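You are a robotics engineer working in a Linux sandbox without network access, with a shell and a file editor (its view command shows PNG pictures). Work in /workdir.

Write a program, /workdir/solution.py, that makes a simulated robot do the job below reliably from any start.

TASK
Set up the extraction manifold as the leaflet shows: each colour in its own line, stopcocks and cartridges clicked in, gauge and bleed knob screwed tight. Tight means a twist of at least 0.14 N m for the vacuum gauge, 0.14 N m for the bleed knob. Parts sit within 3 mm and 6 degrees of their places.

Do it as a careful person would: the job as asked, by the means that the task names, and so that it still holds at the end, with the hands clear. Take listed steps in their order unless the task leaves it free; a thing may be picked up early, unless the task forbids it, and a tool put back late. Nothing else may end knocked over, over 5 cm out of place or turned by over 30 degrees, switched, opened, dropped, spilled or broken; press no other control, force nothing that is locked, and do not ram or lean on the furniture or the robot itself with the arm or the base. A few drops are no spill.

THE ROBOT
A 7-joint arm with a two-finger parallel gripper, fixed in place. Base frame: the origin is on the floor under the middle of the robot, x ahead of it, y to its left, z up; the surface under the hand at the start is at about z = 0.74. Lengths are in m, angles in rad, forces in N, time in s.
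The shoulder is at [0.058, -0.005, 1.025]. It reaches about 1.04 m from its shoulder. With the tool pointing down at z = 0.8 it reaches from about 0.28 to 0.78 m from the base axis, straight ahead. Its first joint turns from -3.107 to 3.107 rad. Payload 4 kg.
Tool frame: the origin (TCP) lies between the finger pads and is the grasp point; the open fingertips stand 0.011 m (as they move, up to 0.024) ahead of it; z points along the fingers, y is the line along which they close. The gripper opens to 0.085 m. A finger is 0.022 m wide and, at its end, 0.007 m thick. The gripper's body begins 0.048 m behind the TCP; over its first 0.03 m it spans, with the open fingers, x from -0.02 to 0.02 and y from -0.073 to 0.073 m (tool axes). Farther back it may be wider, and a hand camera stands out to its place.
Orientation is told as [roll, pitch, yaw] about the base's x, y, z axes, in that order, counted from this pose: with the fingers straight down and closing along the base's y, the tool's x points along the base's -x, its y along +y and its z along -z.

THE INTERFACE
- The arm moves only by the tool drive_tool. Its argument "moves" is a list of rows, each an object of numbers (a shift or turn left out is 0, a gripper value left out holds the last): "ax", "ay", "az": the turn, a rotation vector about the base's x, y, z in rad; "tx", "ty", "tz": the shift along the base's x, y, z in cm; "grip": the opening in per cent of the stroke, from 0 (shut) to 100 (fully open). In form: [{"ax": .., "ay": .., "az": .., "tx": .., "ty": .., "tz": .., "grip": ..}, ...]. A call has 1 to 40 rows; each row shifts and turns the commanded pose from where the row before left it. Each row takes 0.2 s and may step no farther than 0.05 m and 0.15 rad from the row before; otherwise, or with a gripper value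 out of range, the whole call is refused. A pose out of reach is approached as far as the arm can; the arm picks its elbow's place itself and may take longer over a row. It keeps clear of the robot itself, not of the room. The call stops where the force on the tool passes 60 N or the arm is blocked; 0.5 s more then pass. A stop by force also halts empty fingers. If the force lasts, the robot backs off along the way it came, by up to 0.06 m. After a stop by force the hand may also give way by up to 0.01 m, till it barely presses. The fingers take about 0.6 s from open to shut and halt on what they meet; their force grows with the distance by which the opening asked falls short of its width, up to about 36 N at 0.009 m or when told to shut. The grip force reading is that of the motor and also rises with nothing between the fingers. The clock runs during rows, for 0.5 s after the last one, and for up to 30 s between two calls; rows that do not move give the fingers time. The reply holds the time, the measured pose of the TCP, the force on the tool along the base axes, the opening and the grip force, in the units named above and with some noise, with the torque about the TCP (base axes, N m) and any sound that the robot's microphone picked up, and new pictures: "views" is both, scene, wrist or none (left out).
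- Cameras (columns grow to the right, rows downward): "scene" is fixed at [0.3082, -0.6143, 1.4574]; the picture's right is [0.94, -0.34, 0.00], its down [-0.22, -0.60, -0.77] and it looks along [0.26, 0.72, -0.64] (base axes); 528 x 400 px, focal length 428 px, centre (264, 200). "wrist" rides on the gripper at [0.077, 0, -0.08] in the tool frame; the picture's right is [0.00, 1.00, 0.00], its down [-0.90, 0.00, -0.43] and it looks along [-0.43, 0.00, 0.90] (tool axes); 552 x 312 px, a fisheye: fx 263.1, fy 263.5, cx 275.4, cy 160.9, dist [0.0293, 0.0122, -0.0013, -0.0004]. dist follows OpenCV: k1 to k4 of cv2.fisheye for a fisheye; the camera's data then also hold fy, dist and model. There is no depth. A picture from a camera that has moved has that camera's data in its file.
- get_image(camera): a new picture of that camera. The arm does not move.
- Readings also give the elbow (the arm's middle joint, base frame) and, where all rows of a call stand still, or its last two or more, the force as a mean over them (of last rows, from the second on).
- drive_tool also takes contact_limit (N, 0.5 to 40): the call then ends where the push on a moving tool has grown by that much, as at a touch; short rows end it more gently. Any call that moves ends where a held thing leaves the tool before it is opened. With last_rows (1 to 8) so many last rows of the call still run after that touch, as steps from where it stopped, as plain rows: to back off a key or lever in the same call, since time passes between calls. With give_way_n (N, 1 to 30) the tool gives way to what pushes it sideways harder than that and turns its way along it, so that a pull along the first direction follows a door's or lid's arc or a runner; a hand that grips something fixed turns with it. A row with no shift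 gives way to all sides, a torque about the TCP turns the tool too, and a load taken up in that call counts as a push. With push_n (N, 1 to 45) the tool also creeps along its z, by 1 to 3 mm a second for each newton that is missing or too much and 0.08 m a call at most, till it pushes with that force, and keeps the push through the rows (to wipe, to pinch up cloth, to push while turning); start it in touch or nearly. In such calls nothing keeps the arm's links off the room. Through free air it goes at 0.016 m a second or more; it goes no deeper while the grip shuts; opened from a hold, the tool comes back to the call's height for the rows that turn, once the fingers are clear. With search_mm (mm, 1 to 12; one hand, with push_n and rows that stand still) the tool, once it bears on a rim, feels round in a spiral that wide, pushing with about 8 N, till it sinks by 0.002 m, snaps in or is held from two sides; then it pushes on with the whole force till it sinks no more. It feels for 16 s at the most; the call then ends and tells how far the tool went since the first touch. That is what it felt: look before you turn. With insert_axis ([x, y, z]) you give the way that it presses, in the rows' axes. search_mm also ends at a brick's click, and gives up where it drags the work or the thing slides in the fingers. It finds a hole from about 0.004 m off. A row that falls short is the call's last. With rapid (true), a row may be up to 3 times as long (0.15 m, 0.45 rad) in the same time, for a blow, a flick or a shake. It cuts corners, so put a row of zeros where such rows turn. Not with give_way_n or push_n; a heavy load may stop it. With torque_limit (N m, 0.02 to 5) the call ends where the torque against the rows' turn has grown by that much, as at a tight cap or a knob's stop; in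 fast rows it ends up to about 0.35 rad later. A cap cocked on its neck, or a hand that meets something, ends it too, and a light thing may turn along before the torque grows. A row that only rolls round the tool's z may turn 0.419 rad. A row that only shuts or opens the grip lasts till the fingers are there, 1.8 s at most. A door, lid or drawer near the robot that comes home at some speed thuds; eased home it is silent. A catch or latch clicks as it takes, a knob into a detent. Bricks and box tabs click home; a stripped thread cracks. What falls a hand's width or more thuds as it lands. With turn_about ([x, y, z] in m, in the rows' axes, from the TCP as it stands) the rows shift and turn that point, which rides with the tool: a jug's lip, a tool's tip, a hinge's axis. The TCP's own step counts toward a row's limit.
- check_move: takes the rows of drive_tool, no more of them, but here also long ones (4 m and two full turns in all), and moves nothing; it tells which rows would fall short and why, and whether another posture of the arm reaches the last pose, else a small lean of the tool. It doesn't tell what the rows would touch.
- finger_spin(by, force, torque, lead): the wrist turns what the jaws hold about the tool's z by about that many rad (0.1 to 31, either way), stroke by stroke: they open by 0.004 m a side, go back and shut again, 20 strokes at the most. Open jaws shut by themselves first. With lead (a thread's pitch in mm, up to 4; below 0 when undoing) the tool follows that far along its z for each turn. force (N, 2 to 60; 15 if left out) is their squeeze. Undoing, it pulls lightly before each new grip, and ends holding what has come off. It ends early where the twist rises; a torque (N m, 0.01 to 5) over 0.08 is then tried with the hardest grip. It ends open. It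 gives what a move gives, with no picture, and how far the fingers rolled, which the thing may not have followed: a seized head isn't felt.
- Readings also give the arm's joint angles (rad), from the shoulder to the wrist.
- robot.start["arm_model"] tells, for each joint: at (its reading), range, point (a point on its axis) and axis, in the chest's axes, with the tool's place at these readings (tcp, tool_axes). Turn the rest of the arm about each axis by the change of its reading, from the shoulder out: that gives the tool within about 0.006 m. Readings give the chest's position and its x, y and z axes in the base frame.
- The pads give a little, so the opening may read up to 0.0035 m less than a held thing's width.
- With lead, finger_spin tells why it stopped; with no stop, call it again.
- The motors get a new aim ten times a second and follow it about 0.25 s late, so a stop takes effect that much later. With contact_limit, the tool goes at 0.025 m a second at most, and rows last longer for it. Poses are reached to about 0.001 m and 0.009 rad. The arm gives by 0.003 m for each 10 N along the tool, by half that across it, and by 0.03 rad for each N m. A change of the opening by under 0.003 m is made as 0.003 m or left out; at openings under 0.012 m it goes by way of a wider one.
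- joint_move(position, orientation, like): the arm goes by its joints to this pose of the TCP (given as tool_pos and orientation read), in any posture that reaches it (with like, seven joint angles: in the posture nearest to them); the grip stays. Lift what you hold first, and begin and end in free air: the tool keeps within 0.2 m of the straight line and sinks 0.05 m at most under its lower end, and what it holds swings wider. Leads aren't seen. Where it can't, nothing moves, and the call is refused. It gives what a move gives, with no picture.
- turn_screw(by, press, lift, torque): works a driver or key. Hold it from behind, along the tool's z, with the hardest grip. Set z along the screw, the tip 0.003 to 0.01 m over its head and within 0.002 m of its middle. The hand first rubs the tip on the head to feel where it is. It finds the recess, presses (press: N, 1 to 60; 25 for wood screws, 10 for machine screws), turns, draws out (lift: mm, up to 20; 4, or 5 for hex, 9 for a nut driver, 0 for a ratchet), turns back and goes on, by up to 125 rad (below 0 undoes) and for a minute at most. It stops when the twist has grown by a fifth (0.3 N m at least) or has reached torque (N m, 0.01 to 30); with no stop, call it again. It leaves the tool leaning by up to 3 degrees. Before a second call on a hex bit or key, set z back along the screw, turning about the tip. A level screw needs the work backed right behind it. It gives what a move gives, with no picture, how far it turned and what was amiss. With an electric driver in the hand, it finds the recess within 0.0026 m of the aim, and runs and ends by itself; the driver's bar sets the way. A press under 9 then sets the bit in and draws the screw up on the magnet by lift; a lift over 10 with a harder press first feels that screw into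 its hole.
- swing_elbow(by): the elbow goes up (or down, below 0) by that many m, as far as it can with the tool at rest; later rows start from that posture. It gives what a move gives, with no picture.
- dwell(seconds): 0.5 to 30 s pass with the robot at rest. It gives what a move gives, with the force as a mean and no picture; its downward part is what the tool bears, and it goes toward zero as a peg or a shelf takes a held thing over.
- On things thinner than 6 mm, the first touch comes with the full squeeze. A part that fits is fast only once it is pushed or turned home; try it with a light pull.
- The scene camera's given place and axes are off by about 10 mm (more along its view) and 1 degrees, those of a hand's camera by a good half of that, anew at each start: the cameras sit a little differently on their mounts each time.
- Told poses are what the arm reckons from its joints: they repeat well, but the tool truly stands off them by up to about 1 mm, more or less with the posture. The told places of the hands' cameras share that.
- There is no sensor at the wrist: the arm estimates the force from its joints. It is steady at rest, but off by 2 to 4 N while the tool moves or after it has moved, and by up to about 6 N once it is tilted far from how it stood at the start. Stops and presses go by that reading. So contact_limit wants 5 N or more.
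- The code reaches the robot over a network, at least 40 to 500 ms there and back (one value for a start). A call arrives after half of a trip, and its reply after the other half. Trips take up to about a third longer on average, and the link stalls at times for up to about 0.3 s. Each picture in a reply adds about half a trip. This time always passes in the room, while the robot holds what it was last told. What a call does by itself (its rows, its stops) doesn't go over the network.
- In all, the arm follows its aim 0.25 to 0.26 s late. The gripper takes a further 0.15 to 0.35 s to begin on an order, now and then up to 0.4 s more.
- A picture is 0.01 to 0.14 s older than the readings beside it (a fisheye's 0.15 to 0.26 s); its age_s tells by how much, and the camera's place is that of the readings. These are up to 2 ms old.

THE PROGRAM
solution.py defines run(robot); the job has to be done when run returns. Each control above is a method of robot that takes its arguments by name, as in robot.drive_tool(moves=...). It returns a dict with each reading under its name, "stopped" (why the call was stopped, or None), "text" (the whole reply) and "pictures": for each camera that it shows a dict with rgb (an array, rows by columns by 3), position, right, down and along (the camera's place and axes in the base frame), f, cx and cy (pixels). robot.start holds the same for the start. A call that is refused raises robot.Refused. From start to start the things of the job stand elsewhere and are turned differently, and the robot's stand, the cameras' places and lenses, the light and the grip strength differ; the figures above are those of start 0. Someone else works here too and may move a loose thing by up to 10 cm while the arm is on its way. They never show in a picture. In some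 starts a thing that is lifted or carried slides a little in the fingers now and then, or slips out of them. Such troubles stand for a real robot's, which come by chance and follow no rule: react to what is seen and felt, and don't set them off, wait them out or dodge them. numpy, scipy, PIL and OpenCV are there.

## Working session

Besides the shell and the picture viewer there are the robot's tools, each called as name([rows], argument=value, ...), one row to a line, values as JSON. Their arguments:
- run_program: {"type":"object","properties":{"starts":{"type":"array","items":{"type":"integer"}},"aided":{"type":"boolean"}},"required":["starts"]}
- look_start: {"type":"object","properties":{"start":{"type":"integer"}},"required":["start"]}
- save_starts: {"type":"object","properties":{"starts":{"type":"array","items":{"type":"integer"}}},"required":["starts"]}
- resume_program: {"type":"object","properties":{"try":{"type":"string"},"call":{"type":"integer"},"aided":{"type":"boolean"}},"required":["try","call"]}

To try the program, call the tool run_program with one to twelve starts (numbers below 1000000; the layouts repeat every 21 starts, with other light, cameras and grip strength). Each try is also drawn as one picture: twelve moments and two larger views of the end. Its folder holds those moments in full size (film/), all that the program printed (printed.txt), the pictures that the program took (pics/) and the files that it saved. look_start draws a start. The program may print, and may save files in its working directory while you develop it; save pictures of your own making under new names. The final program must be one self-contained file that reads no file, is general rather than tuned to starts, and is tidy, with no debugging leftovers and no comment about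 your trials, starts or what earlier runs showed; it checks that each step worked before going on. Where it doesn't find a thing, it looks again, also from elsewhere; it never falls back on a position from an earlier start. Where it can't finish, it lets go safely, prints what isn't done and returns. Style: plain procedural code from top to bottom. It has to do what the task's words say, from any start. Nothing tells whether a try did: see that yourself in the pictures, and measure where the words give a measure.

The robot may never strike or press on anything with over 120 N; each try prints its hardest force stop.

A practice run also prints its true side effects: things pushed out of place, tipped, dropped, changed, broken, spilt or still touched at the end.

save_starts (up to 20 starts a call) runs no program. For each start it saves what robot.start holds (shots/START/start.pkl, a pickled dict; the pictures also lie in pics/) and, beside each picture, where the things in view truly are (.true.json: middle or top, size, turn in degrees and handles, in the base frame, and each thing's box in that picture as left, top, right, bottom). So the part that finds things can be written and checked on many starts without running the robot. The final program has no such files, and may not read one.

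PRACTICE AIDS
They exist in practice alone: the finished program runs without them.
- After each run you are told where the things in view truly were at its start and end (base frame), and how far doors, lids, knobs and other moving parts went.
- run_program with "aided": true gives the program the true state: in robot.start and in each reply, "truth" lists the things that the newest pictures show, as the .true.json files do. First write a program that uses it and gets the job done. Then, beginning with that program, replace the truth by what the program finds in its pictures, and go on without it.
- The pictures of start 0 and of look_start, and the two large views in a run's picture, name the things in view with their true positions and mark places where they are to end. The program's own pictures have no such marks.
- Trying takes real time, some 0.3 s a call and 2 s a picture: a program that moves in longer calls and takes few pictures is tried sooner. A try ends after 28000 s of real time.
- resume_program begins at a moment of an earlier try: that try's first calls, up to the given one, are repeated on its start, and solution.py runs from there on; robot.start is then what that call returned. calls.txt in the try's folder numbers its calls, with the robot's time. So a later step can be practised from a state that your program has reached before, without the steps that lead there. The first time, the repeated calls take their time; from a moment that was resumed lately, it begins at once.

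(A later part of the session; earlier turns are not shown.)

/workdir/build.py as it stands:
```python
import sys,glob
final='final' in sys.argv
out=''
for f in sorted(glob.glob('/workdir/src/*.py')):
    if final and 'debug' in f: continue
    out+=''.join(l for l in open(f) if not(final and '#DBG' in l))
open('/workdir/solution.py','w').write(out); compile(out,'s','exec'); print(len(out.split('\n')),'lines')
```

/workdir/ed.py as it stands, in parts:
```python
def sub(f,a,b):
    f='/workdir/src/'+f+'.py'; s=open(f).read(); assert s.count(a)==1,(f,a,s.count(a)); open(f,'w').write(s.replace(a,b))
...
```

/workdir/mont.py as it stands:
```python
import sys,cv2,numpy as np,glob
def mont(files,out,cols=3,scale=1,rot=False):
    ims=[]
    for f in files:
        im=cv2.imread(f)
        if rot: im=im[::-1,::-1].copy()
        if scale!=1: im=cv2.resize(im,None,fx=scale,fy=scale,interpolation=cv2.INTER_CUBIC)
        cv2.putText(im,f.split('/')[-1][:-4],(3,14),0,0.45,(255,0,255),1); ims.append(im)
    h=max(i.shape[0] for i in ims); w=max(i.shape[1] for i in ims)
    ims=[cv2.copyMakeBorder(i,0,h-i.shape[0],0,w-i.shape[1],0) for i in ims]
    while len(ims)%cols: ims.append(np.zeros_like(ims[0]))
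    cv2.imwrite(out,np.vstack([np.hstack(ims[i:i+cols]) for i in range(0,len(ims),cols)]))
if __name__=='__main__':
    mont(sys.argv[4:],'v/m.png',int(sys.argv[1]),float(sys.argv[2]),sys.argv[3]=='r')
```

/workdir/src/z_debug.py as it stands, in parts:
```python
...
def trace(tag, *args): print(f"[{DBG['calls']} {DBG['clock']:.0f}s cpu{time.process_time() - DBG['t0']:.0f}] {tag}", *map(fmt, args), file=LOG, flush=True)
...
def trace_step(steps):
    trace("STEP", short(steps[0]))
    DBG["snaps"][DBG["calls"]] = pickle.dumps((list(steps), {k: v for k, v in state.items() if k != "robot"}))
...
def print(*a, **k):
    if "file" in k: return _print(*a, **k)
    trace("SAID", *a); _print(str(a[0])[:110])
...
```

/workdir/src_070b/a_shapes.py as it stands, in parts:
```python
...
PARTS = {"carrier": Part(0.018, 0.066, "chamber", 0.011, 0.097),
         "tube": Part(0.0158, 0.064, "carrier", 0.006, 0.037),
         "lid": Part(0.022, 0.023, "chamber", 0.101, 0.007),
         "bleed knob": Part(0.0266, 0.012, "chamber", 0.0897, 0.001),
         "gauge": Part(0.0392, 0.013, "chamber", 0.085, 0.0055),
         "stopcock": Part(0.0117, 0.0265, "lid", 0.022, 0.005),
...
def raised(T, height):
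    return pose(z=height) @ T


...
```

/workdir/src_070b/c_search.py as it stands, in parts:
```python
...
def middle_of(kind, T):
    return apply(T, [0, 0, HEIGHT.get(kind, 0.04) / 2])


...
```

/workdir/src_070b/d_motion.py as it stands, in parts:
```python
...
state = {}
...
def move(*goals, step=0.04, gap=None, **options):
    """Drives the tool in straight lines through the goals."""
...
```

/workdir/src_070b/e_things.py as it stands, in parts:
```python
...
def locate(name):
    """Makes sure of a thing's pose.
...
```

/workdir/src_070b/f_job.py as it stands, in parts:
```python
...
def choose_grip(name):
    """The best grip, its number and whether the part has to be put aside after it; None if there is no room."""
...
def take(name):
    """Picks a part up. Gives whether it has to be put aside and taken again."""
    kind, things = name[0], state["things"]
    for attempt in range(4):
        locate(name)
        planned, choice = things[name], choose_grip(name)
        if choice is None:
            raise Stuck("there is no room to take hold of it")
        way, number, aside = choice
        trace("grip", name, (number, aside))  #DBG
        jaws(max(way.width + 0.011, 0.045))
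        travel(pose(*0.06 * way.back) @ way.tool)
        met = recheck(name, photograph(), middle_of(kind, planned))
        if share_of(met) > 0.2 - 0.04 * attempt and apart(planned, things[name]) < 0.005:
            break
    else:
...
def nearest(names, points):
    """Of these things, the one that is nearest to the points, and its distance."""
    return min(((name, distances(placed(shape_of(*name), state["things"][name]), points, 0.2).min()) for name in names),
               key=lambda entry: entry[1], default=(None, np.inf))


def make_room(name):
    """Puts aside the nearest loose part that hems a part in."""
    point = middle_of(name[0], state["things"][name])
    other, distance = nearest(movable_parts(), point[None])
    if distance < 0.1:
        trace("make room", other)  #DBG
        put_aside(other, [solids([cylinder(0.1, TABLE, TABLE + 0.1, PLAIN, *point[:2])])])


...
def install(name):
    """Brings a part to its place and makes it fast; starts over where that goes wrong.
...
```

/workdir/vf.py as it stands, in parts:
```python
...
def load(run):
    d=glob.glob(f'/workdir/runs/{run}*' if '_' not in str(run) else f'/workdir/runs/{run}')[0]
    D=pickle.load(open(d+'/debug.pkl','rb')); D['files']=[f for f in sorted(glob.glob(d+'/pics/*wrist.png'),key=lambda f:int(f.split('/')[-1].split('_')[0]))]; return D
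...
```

resume_program(try="071_start6013", call=313, aided=true)

```text
start 6013: the program ran to its end; ended at 1065 s after 2 calls; force stops 0; side effects: none; picture: runs/075_start6013/film.png
truly, at the start (base frame, m): glass vacuum chamber middle [0.597, 0.188, 0.794], turned 82.0 degrees; tube carrier middle [0.399, 0.443, 0.783], turned 7.0 degrees; chamber lid middle [0.45, 0.21, 0.76], turned -90.0 degrees; collection tube middle [0.607, 0.437, 0.784], turned -116.0 degrees; sample cup middle [0.326, -0.047, 0.764], turned 17.0 degrees; collection tube middle [0.648, 0.52, 0.784], turned -116.0 degrees; sample cup middle [0.486, -0.18, 0.764], turned -123.0 degrees; collection tube middle [0.587, 0.396, 0.784], turned -116.0 degrees; sample cup middle [0.514, -0.054, 0.764], turned 66.0 degrees; collection tube middle [0.628, 0.478, 0.784], turned -116.0 degrees; sample cup middle [0.675, -0.081, 0.764], turned 108.0 degrees; stopcock middle [0.549, -0.006, 0.746], turned -133.0 degrees; sorbent cartridge middle [0.544, 0.417, 0.779], turned -116.0 degrees; stopcock middle [0.471, -0.103, 0.746], turned 47.0 degrees; sorbent cartridge middle [0.564, 0.458, 0.779], turned -116.0 degrees; stopcock middle [0.396, 0.052, 0.746], turned 27.0 degrees
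truly, at the end (base frame, m): glass vacuum chamber middle [0.604, 0.174, 0.794], turned 90.0 degrees; tube carrier middle [0.613, 0.141, 0.794], turned 89.0 degrees; chamber lid middle [0.614, 0.142, 0.861], turned 90.0 degrees; collection tube middle [0.612, 0.069, 0.797], turned -75.0 degrees; sample cup middle [0.326, -0.047, 0.764], turned 17.0 degrees; collection tube middle [0.613, 0.108, 0.797], turned -76.0 degrees; sample cup middle [0.486, -0.18, 0.764], turned -123.0 degrees; collection tube middle [0.613, 0.172, 0.797], turned -60.0 degrees; sample cup middle [0.483, -0.088, 0.754], turned 111.0 degrees; collection tube middle [0.614, 0.212, 0.797], turned -76.0 degrees; sample cup middle [0.675, -0.081, 0.764], turned 108.0 degrees; stopcock middle [0.549, -0.006, 0.746], turned -133.0 degrees; sorbent cartridge middle [0.544, 0.417, 0.779], turned -116.0 degrees; stopcock middle [0.471, -0.103, 0.746], turned 47.0 degrees; sorbent cartridge middle [0.564, 0.458, 0.779], turned -116.0 degrees; stopcock middle [0.396, 0.052, 0.746], turned 27.0 degrees
[0.5322, 0.0169, 0.8043] [-0.005, 0.965, 2.372] [0.606, 0.876, 0.024, 2.189, 1.737, 0.932, -3.056]
scene [0.326, -0.047, 0.764] 0
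scene [0.486, -0.18, 0.764] 0
scene [0.483, -0.088, 0.754] 65
scene [0.675, -0.081, 0.764] 0
wrist [0.326, -0.047, 0.764] 0
wrist [0.486, -0.18, 0.764] 0
wrist [0.483, -0.088, 0.754] 65
wrist [0.675, -0.081, 0.764] 0
```

```bash
cd /workdir && cp solution_final_070.py solution.py && md5sum solution.py; python3 mont.py 2 1.5 n $(ls runs/075_start6013/pics/*.png | tail -2); grep -n "seek" runs/072_start6013/log.txt | awk -F'[][ ]' '$2>60' | cut -c1-150 | head
```

```text
b46f43832a0aa9167efab3291f86b8c3  solution.py
```

View /workdir/v/m.png

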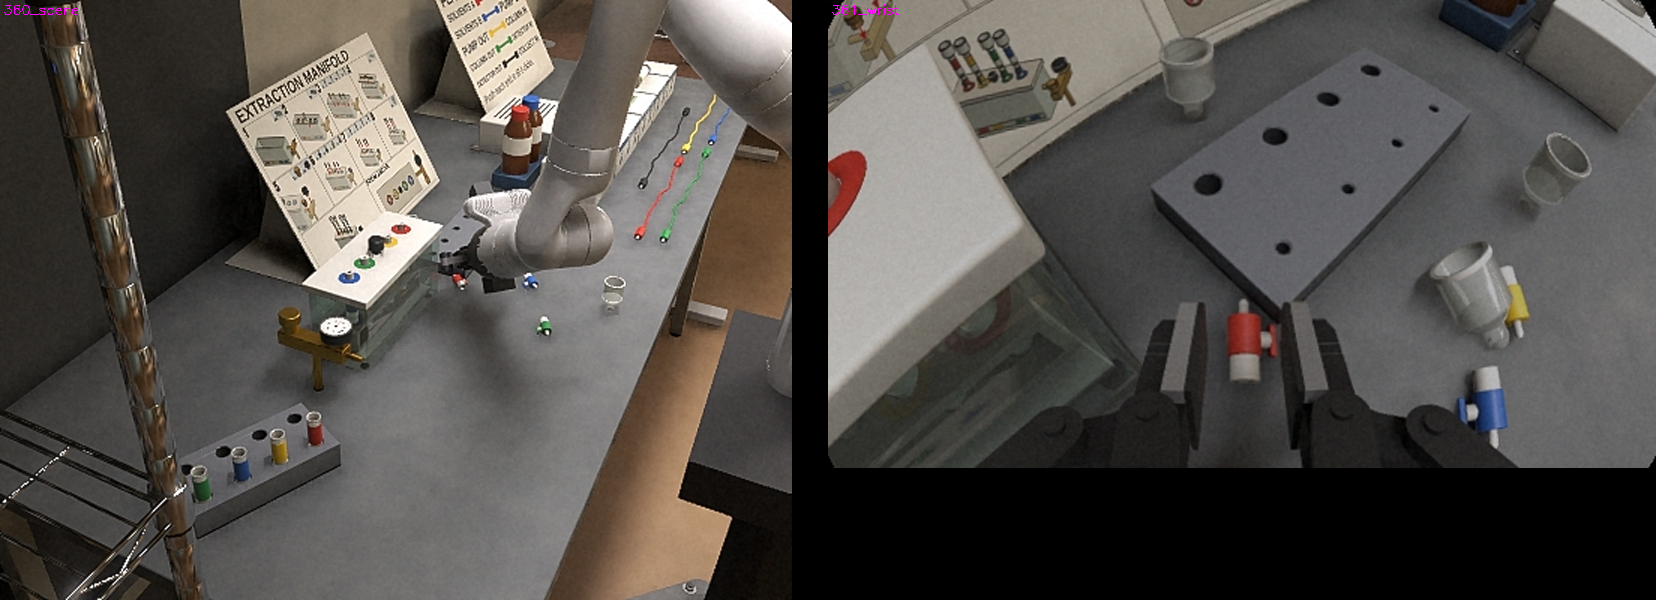

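```bash
cd /workdir && cat > solution.py <<'EOF'
def cups(r):
    return [(t["centre"], t["tilt"]) for t in r.get("truth", []) if "cup" in t["name"] and abs(t["centre"][0] - 0.5) < 0.03 and t["centre"][1] > -0.12]
def run(robot):
    print(robot.start["tool_pos"], robot.start["orientation"], robot.start["joint angles"], cups(robot.start))
    r = robot.drive_tool(moves=[{"grip": 26.7}], views="wrist")
    print("grip only", r["tool_pos"], r["joint angles"], cups(r))
    for i in range(5):
        r = robot.drive_tool(moves=[{"tz": -0.4}], views="wrist")
        print(i, r["clock"], r["tool_pos"], r["orientation"], r["joint angles"], cups(r))
EOF
```

```text
(no output)
```

resume_program(try="071_start6013", call=312, aided=true)

```text
start 6013: the program ran to its end; ended at 1069 s after 6 calls; force stops 0; side effects: none; picture: runs/076_start6013/film.png
truly, at the start (base frame, m): glass vacuum chamber middle [0.597, 0.188, 0.794], turned 82.0 degrees; tube carrier middle [0.399, 0.443, 0.783], turned 7.0 degrees; chamber lid middle [0.45, 0.21, 0.76], turned -90.0 degrees; collection tube middle [0.607, 0.437, 0.784], turned -116.0 degrees; sample cup middle [0.326, -0.047, 0.764], turned 17.0 degrees; collection tube middle [0.648, 0.52, 0.784], turned -116.0 degrees; sample cup middle [0.486, -0.18, 0.764], turned -123.0 degrees; collection tube middle [0.587, 0.396, 0.784], turned -116.0 degrees; sample cup middle [0.514, -0.054, 0.764], turned 66.0 degrees; collection tube middle [0.628, 0.478, 0.784], turned -116.0 degrees; sample cup middle [0.675, -0.081, 0.764], turned 108.0 degrees; stopcock middle [0.549, -0.006, 0.746], turned -133.0 degrees; sorbent cartridge middle [0.544, 0.417, 0.779], turned -116.0 degrees; stopcock middle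 [0.471, -0.103, 0.746], turned 47.0 degrees; sorbent cartridge middle [0.564, 0.458, 0.779], turned -116.0 degrees; stopcock middle [0.396, 0.052, 0.746], turned 27.0 degrees
truly, at the end (base frame, m): glass vacuum chamber middle [0.604, 0.174, 0.794], turned 90.0 degrees; tube carrier middle [0.613, 0.141, 0.794], turned 89.0 degrees; chamber lid middle [0.614, 0.142, 0.861], turned 90.0 degrees; collection tube middle [0.612, 0.069, 0.797], turned -75.0 degrees; sample cup middle [0.326, -0.047, 0.764], turned 17.0 degrees; collection tube middle [0.613, 0.108, 0.797], turned -76.0 degrees; sample cup middle [0.486, -0.18, 0.764], turned -123.0 degrees; collection tube middle [0.613, 0.172, 0.797], turned -60.0 degrees; sample cup middle [0.483, -0.088, 0.754], turned 111.0 degrees; collection tube middle [0.614, 0.212, 0.797], turned -76.0 degrees; sample cup middle [0.675, -0.081, 0.764], turned 108.0 degrees; stopcock middle [0.549, -0.006, 0.746], turned -133.0 degrees; sorbent cartridge middle [0.544, 0.417, 0.779], turned -116.0 degrees; stopcock middle [0.471, -0.103, 0.746], turned 47.0 degrees; sorbent cartridge middle [0.564, 0.458, 0.779], turned -116.0 degrees; stopcock middle [0.396, 0.052, 0.746], turned 27.0 degrees
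[0.5326, 0.0157, 0.8243] [-0.009, 0.956, 2.37] [0.599, 0.812, 0.026, 2.197, 1.703, 0.913, -2.988] [([0.514, -0.054, 0.764], 0)]
grip only [0.5326, 0.0158, 0.8245] [0.599, 0.812, 0.026, 2.197, 1.703, 0.913, -2.988] [([0.514, -0.054, 0.764], 0)]
0 1065.5 [0.5328, 0.016, 0.8209] [-0.009, 0.956, 2.37] [0.599, 0.822, 0.026, 2.196, 1.71, 0.915, -3.0] [([0.514, -0.054, 0.764], 0)]
1 1066.3 [0.5328, 0.0159, 0.8164] [-0.009, 0.956, 2.37] [0.599, 0.834, 0.026, 2.194, 1.719, 0.916, -3.014] [([0.514, -0.054, 0.764], 0)]
2 1067.2 [0.5326, 0.0159, 0.8127] [-0.009, 0.956, 2.368] [0.599, 0.845, 0.026, 2.194, 1.726, 0.918, -3.026] [([0.514, -0.054, 0.764], 0)]
3 1068.1 [0.5327, 0.0157, 0.8087] [-0.007, 0.957, 2.37] [0.597, 0.857, 0.024, 2.194, 1.735, 0.92, -3.04] [([0.485, -0.067, 0.755], 79)]
4 1069.0 [0.5324, 0.0157, 0.8045] [-0.009, 0.957, 2.37] [0.597, 0.869, 0.024, 2.192, 1.742, 0.922, -3.054] [([0.483, -0.088, 0.754], 65)]
```

```bash
cd /workdir && cp solution.py stub2.py && cp solution_final_070.py solution.py && md5sum solution.py
```

```text
b46f43832a0aa9167efab3291f86b8c3  solution.py
```

```bash
cd /workdir && ls *.py | tr '\n' ' '; grep -l "base64" *.py; cat res.py 2>/dev/null | head -40; cat ed.py; grep -n "movable_parts\|def nearest\|state\[\"missed\"\]" src/*.py
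```

```text
ba0.py bench.py build.py cam.py crop.py dev.py dry.py dry2.py dry3.py e1.py ed.py endv.py ex.py exp.py lay.py lay2.py lg.py lib0.py lib1.py m1.py m2.py m3.py m4.py m5.py meas.py mont.py mos.py pa.py pb.py pc.py pd.py plan.py seq.py solution.py solution_final_070.py stub.py stub2.py sv.py t1.py t10.py t11.py t12.py t13.py t14.py t15.py t16.py t17.py t18.py t19.py t2.py t20.py t21.py t22.py t23.py t24.py t25.py t26.py t27.py t28.py t29.py t3.py t30.py t31.py t32.py t33.py t34.py t35.py t36.py t37.py t38.py t39.py t4.py t40.py t41.py t42.py t43.py t44.py t45.py t46.py t47.py t48.py t49.py t5.py t50.py t51.py t52.py t53.py t54.py t55.py t56.py t57.py t58.py t59.py t6.py t60.py t61.py t62.py t63.py t64.py t65.py t66.py t67.py t68.py t69.py t7.py t8.py t9.py tight.py tune.py vf.py x1.py x2.py x3.py zoom.py exp.py
def sub(f,a,b):
    f='/workdir/src/'+f+'.py'; s=open(f).read(); assert s.count(a)==1,(f,a,s.count(a)); open(f,'w').write(s.replace(a,b))
def cut(f,a,b,new):
    """replace from the text a up to (not including) the text b"""
    f='/workdir/src/'+f+'.py'; s=open(f).read(); i=s.index(a); j=s.index(b,i+1) if b else len(s); open(f,'w').write(s[:i]+new+s[j:])
src/d_motion.py:68:        state["missed"].clear()
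src/f_job.py:105:        merit = ease(way.tool, 0.06) - way.drawback - 2 * state["missed"][name, number]
src/f_job.py:141:    state["missed"][name, number] += 1
src/f_job.py:153:        state["missed"].clear()
src/f_job.py:228:def movable_parts():
src/f_job.py:233:def nearest(names, points):
src/f_job.py:242:    other, distance = nearest(movable_parts(), point[None])
src/f_job.py:589:    name, _ = nearest(movable_parts(), swept)
src/f_job.py:636:                near = [part for part in movable_parts() if from_chamber(things[part]) < 0.1]
src/f_job.py:647:            path = slide_path(movable_parts())
```

```bash
cd /workdir && cat exp.py; python3 - <<'EOF'
import pickle
d=pickle.load(open('/workdir/runs/072_start6013/debug.pkl','rb'))
print(sorted(d['snaps']))
EOF
```

```text
# exp.py RUN_startS SNAPCALL file.py : dev library + that snapshot + an experiment's run body (or, with no file, the job from that step on)
import sys,glob,pickle,base64,subprocess
subprocess.run(['python3','build.py'])
D=pickle.load(open(f'/workdir/runs/{sys.argv[1]}/debug.pkl','rb'))
if len(sys.argv)<3: print({c:pickle.loads(s)[0][0] for c,s in D['snaps'].items()}); sys.exit()
import zlib
s=open('solution.py').read()+f"\nimport zlib\nSNAP={base64.b64encode(zlib.compress(D['snaps'][int(sys.argv[2])]))!r}\n"
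s+='''
def _run(robot):
    steps,s=pickle.loads(zlib.decompress(base64.b64decode(SNAP))); state.update(fallen=set(),missed=collections.Counter(),litter=np.zeros((0,2))); state.update(s,robot=robot); note(robot.start); DBG["calls"]=%d
    experiment(steps)
'''%int(sys.argv[2])
s+=open(sys.argv[3]).read()
open('solution.py','w').write(s); compile(s,'s','exec')
[57, 76, 104, 132, 162, 190, 218, 248, 276, 300, 378, 459, 500, 574, 597, 621, 647, 671, 696, 722, 746]
```

```bash
cd /workdir && python3 - <<'EOF'
from ed import *
sub('f_job','''def movable_parts():
    """The parts that stand in nothing and that there is room to take."""
    return [name for name in state["things"] if name[0] in PARTS and name not in state["on"] and choose_grip(name)]
''','''def loose_parts():
    """The parts that stand in nothing."""
    return [name for name in state["things"] if name[0] in PARTS and name not in state["on"]]


def movable_parts():
    """The loose parts that there is room to take."""
    return [name for name in loose_parts() if choose_grip(name)]
''')
sub('f_job','''def make_room(name):''','''def look_around(name):
    """Makes sure of the loose parts near a part, as one of them may have come to lie in the hand's way."""
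    point = middle_of(name[0], state["things"][name])
    for other in loose_parts():
        if other != name and nearest([other], point[None])[1] < 0.1:
            trace("look around", other)  #DBG
            locate(other)


def make_room(name):''')
sub('f_job','''    kind, things = name[0], state["things"]
    for attempt in range(4):
        locate(name)
''','''    kind, things = name[0], state["things"]
    if any(tried == name for tried, _ in state["missed"]):
        look_around(name)
    for attempt in range(4):
        locate(name)
''')
EOF
cat > x4.py <<'EOF'
def experiment(steps):
    move(raised(state["tool"], 0.08), step=0.02)
    locate(("lid",))
    while steps:
        trace_step(steps); install(steps[0]); steps.pop(0)
    print("done")
EOF
python3 exp.py 072_start6013 300 x4.py
```

```text
2038 lines
```

resume_program(try="071_start6013", call=315, aided=true)

```text
start 6013: the program ran to its end; ended at 2305 s after 533 calls; force stops 0; side effects: none; picture: runs/077_start6013/film.png
truly, at the start (base frame, m): glass vacuum chamber middle [0.597, 0.188, 0.794], turned 82.0 degrees; tube carrier middle [0.399, 0.443, 0.783], turned 7.0 degrees; chamber lid middle [0.45, 0.21, 0.76], turned -90.0 degrees; collection tube middle [0.607, 0.437, 0.784], turned -116.0 degrees; sample cup middle [0.326, -0.047, 0.764], turned 17.0 degrees; collection tube middle [0.648, 0.52, 0.784], turned -116.0 degrees; sample cup middle [0.486, -0.18, 0.764], turned -123.0 degrees; collection tube middle [0.587, 0.396, 0.784], turned -116.0 degrees; sample cup middle [0.514, -0.054, 0.764], turned 66.0 degrees; collection tube middle [0.628, 0.478, 0.784], turned -116.0 degrees; sample cup middle [0.675, -0.081, 0.764], turned 108.0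 degrees; stopcock middle [0.549, -0.006, 0.746], turned -133.0 degrees; sorbent cartridge middle [0.544, 0.417, 0.779], turned -116.0 degrees; stopcock middle [0.471, -0.103, 0.746], turned 47.0 degrees; sorbent cartridge middle [0.564, 0.458, 0.779], turned -116.0 degrees; stopcock middle [0.396, 0.052, 0.746], turned 27.0 degrees
truly, at the end (base frame, m): glass vacuum chamber middle [0.604, 0.174, 0.794], turned 90.0 degrees; tube carrier middle [0.613, 0.141, 0.794], turned 89.0 degrees; chamber lid middle [0.613, 0.143, 0.861], turned 90.0 degrees; sample cup middle [0.615, 0.216, 0.969], turned 122.0 degrees; sample cup middle [0.613, 0.071, 0.969], turned -78.0 degrees; sample cup middle [0.614, 0.176, 0.969], turned 70.0 degrees; collection tube middle [0.614, 0.212, 0.797], turned -76.0 degrees; sample cup middle [0.615, 0.111, 0.969], turned -118.0 degrees; stopcock middle [0.616, 0.071, 0.879], turned 89.0 degrees; sorbent cartridge middle [0.613, 0.071, 0.924], turned -150.0 degrees; stopcock middle [0.617, 0.111, 0.879], turned 90.0 degrees; sorbent cartridge middle [0.614, 0.111, 0.924], turned -92.0 degrees; stopcock middle [0.617, 0.175, 0.879], turned 89.0 degrees; sorbent cartridge middle [0.614, 0.175, 0.924], turned -150.0 degrees; stopcock middle [0.617, 0.215, 0.879], turned 90.0 degrees; sorbent cartridge middle [0.614, 0.215, 0.924], turned -75.0 degrees
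Trouble with the stopcock of the yellow line: the arm stopped short (stopped in row 3: the force on the tool c
done
```

```bash
cd /workdir && cp solution_final_070.py solution.py; grep -E "NEAR|TROUBLE|STEP|look around|seek|make room|CRASH|grip \(" runs/077_start6013/log.txt | cut -c1-170 | head -60
```

```text
[306 1089s cpu0] STEP stopcock0
[313 1114s cpu3] grip ('stopcock', 0) (1, False)
[361 1239s cpu6] STEP stopcock1
[368 1256s cpu8] grip ('stopcock', 1) (3, True)
[376 1271s cpu8] TROUBLE ('stopcock', 1) the arm stopped short (stopped in row 3: the force on the tool changed by as much as was asked; the commanded pose now lies on th
[378 1273s cpu8] look around ('stopcock', 3)
[386 1288s cpu10] look around ('cup', 0)
[392 1307s cpu10] look around ('cup', 2)
[405 1341s cpu12]   seek #21 cup2 0.34 d -54.8,-27.0,3.4 r -16.4,61.8,26.3 at 0.459 -0.081 0.743 29 lying T:1.9,-0.4,0.2 tilt65
[418 1372s cpu15] grip ('stopcock', 1) (2, True)
[427 1388s cpu16]    NEAR stopcock1 cup0 11.929 stands T:1.1,0.1,0.0 [ 0.48 -0.12  0.77] [ 0.  0. -1.]
[427 1388s cpu16]    NEAR stopcock1 cup2 9.969 lies T:1.7,0.9,0.2 tilt65 [ 0.48 -0.12  0.77] [ 0.  0. -1.]
[441 1426s cpu21] grip ('stopcock', 1) (0, False)
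[487 1540s cpu24] STEP stopcock2
[494 1558s cpu26] grip ('stopcock', 2) (0, False)
[541 1674s cpu30] STEP stopcock3
[548 1692s cpu32] grip ('stopcock', 3) (65, True)
[557 1708s cpu33]    NEAR stopcock3 cup2 11.468 lies T:none [ 0.45 -0.05  0.77] [ 0.  0. -1.]
[571 1740s cpu40] grip ('stopcock', 3) (0, False)
[618 1855s cpu43] STEP cartridge0
[623 1870s cpu43] grip ('cartridge', 0) (15, False)
[641 1904s cpu44] STEP cartridge1
[647 1918s cpu45] grip ('cartridge', 1) (15, False)
[665 1952s cpu46] STEP cartridge2
[673 1974s cpu46] grip ('cartridge', 2) (63, False)
[691 2008s cpu47] STEP cartridge3
[697 2022s cpu47] grip ('cartridge', 3) (39, False)
[715 2057s cpu49] STEP cup0
[721 2074s cpu49] grip ('cup', 0) (10, False)
[740 2106s cpu50] STEP cup1
[745 2120s cpu50] grip ('cup', 1) (8, False)
[766 2159s cpu52] STEP cup2
[778 2191s cpu54]   seek #110 cup2 0.44 d -3.8,-13.6,-0.7 r -0.7,-2.1,-104.5 at 0.456 -0.095 0.744 -70 lying T:1.0,-0.1,0.2 tilt64
[783 2205s cpu55] grip ('cup', 2) (0, False)
[807 2254s cpu56] STEP cup3
[812 2267s cpu56] grip ('cup', 3) (11, False)
```

```bash
cd /workdir && python3 build.py final && cp -r src src_078 && cp solution.py solution_final_078.py && diff solution_final_070.py solution.py; grep -nE "DBG|trace|open\(|pickle|truth" solution.py | head; awk 'length>120' solution.py | wc -l; python3 -m pyflakes solution.py 2>&1 | head -5; md5sum solution.py
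```

```text
1937 lines
1383a1384,1385
>     if any(tried == name for tried, _ in state["missed"]):
>         look_around(name)
1482a1485,1489
> def loose_parts():
>     """The parts that stand in nothing."""
>     return [name for name in state["things"] if name[0] in PARTS and name not in state["on"]]
> 
> 
1484,1485c1491,1492
<     """The parts that stand in nothing and that there is room to take."""
<     return [name for name in state["things"] if name[0] in PARTS and name not in state["on"] and choose_grip(name)]
---
>     """The loose parts that there is room to take."""
>     return [name for name in loose_parts() if choose_grip(name)]
1491a1499,1506
> 
> 
> def look_around(name):
>     """Makes sure of the loose parts near a part, as one of them may have come to lie in the hand's way."""
>     point = middle_of(name[0], state["things"][name])
>     for other in loose_parts():
>         if other != name and nearest([other], point[None])[1] < 0.1:
>             locate(other)
579:        unlike = all(np.trace(other[:3, :3].T @ T[:3, :3]) < 2.5 or abs(other[2, 3] - T[2, 3]) > 0.005
0
python3.13: No module named pyflakes
34fcab7476b644ce3fc65be6b0110773  solution.py
```

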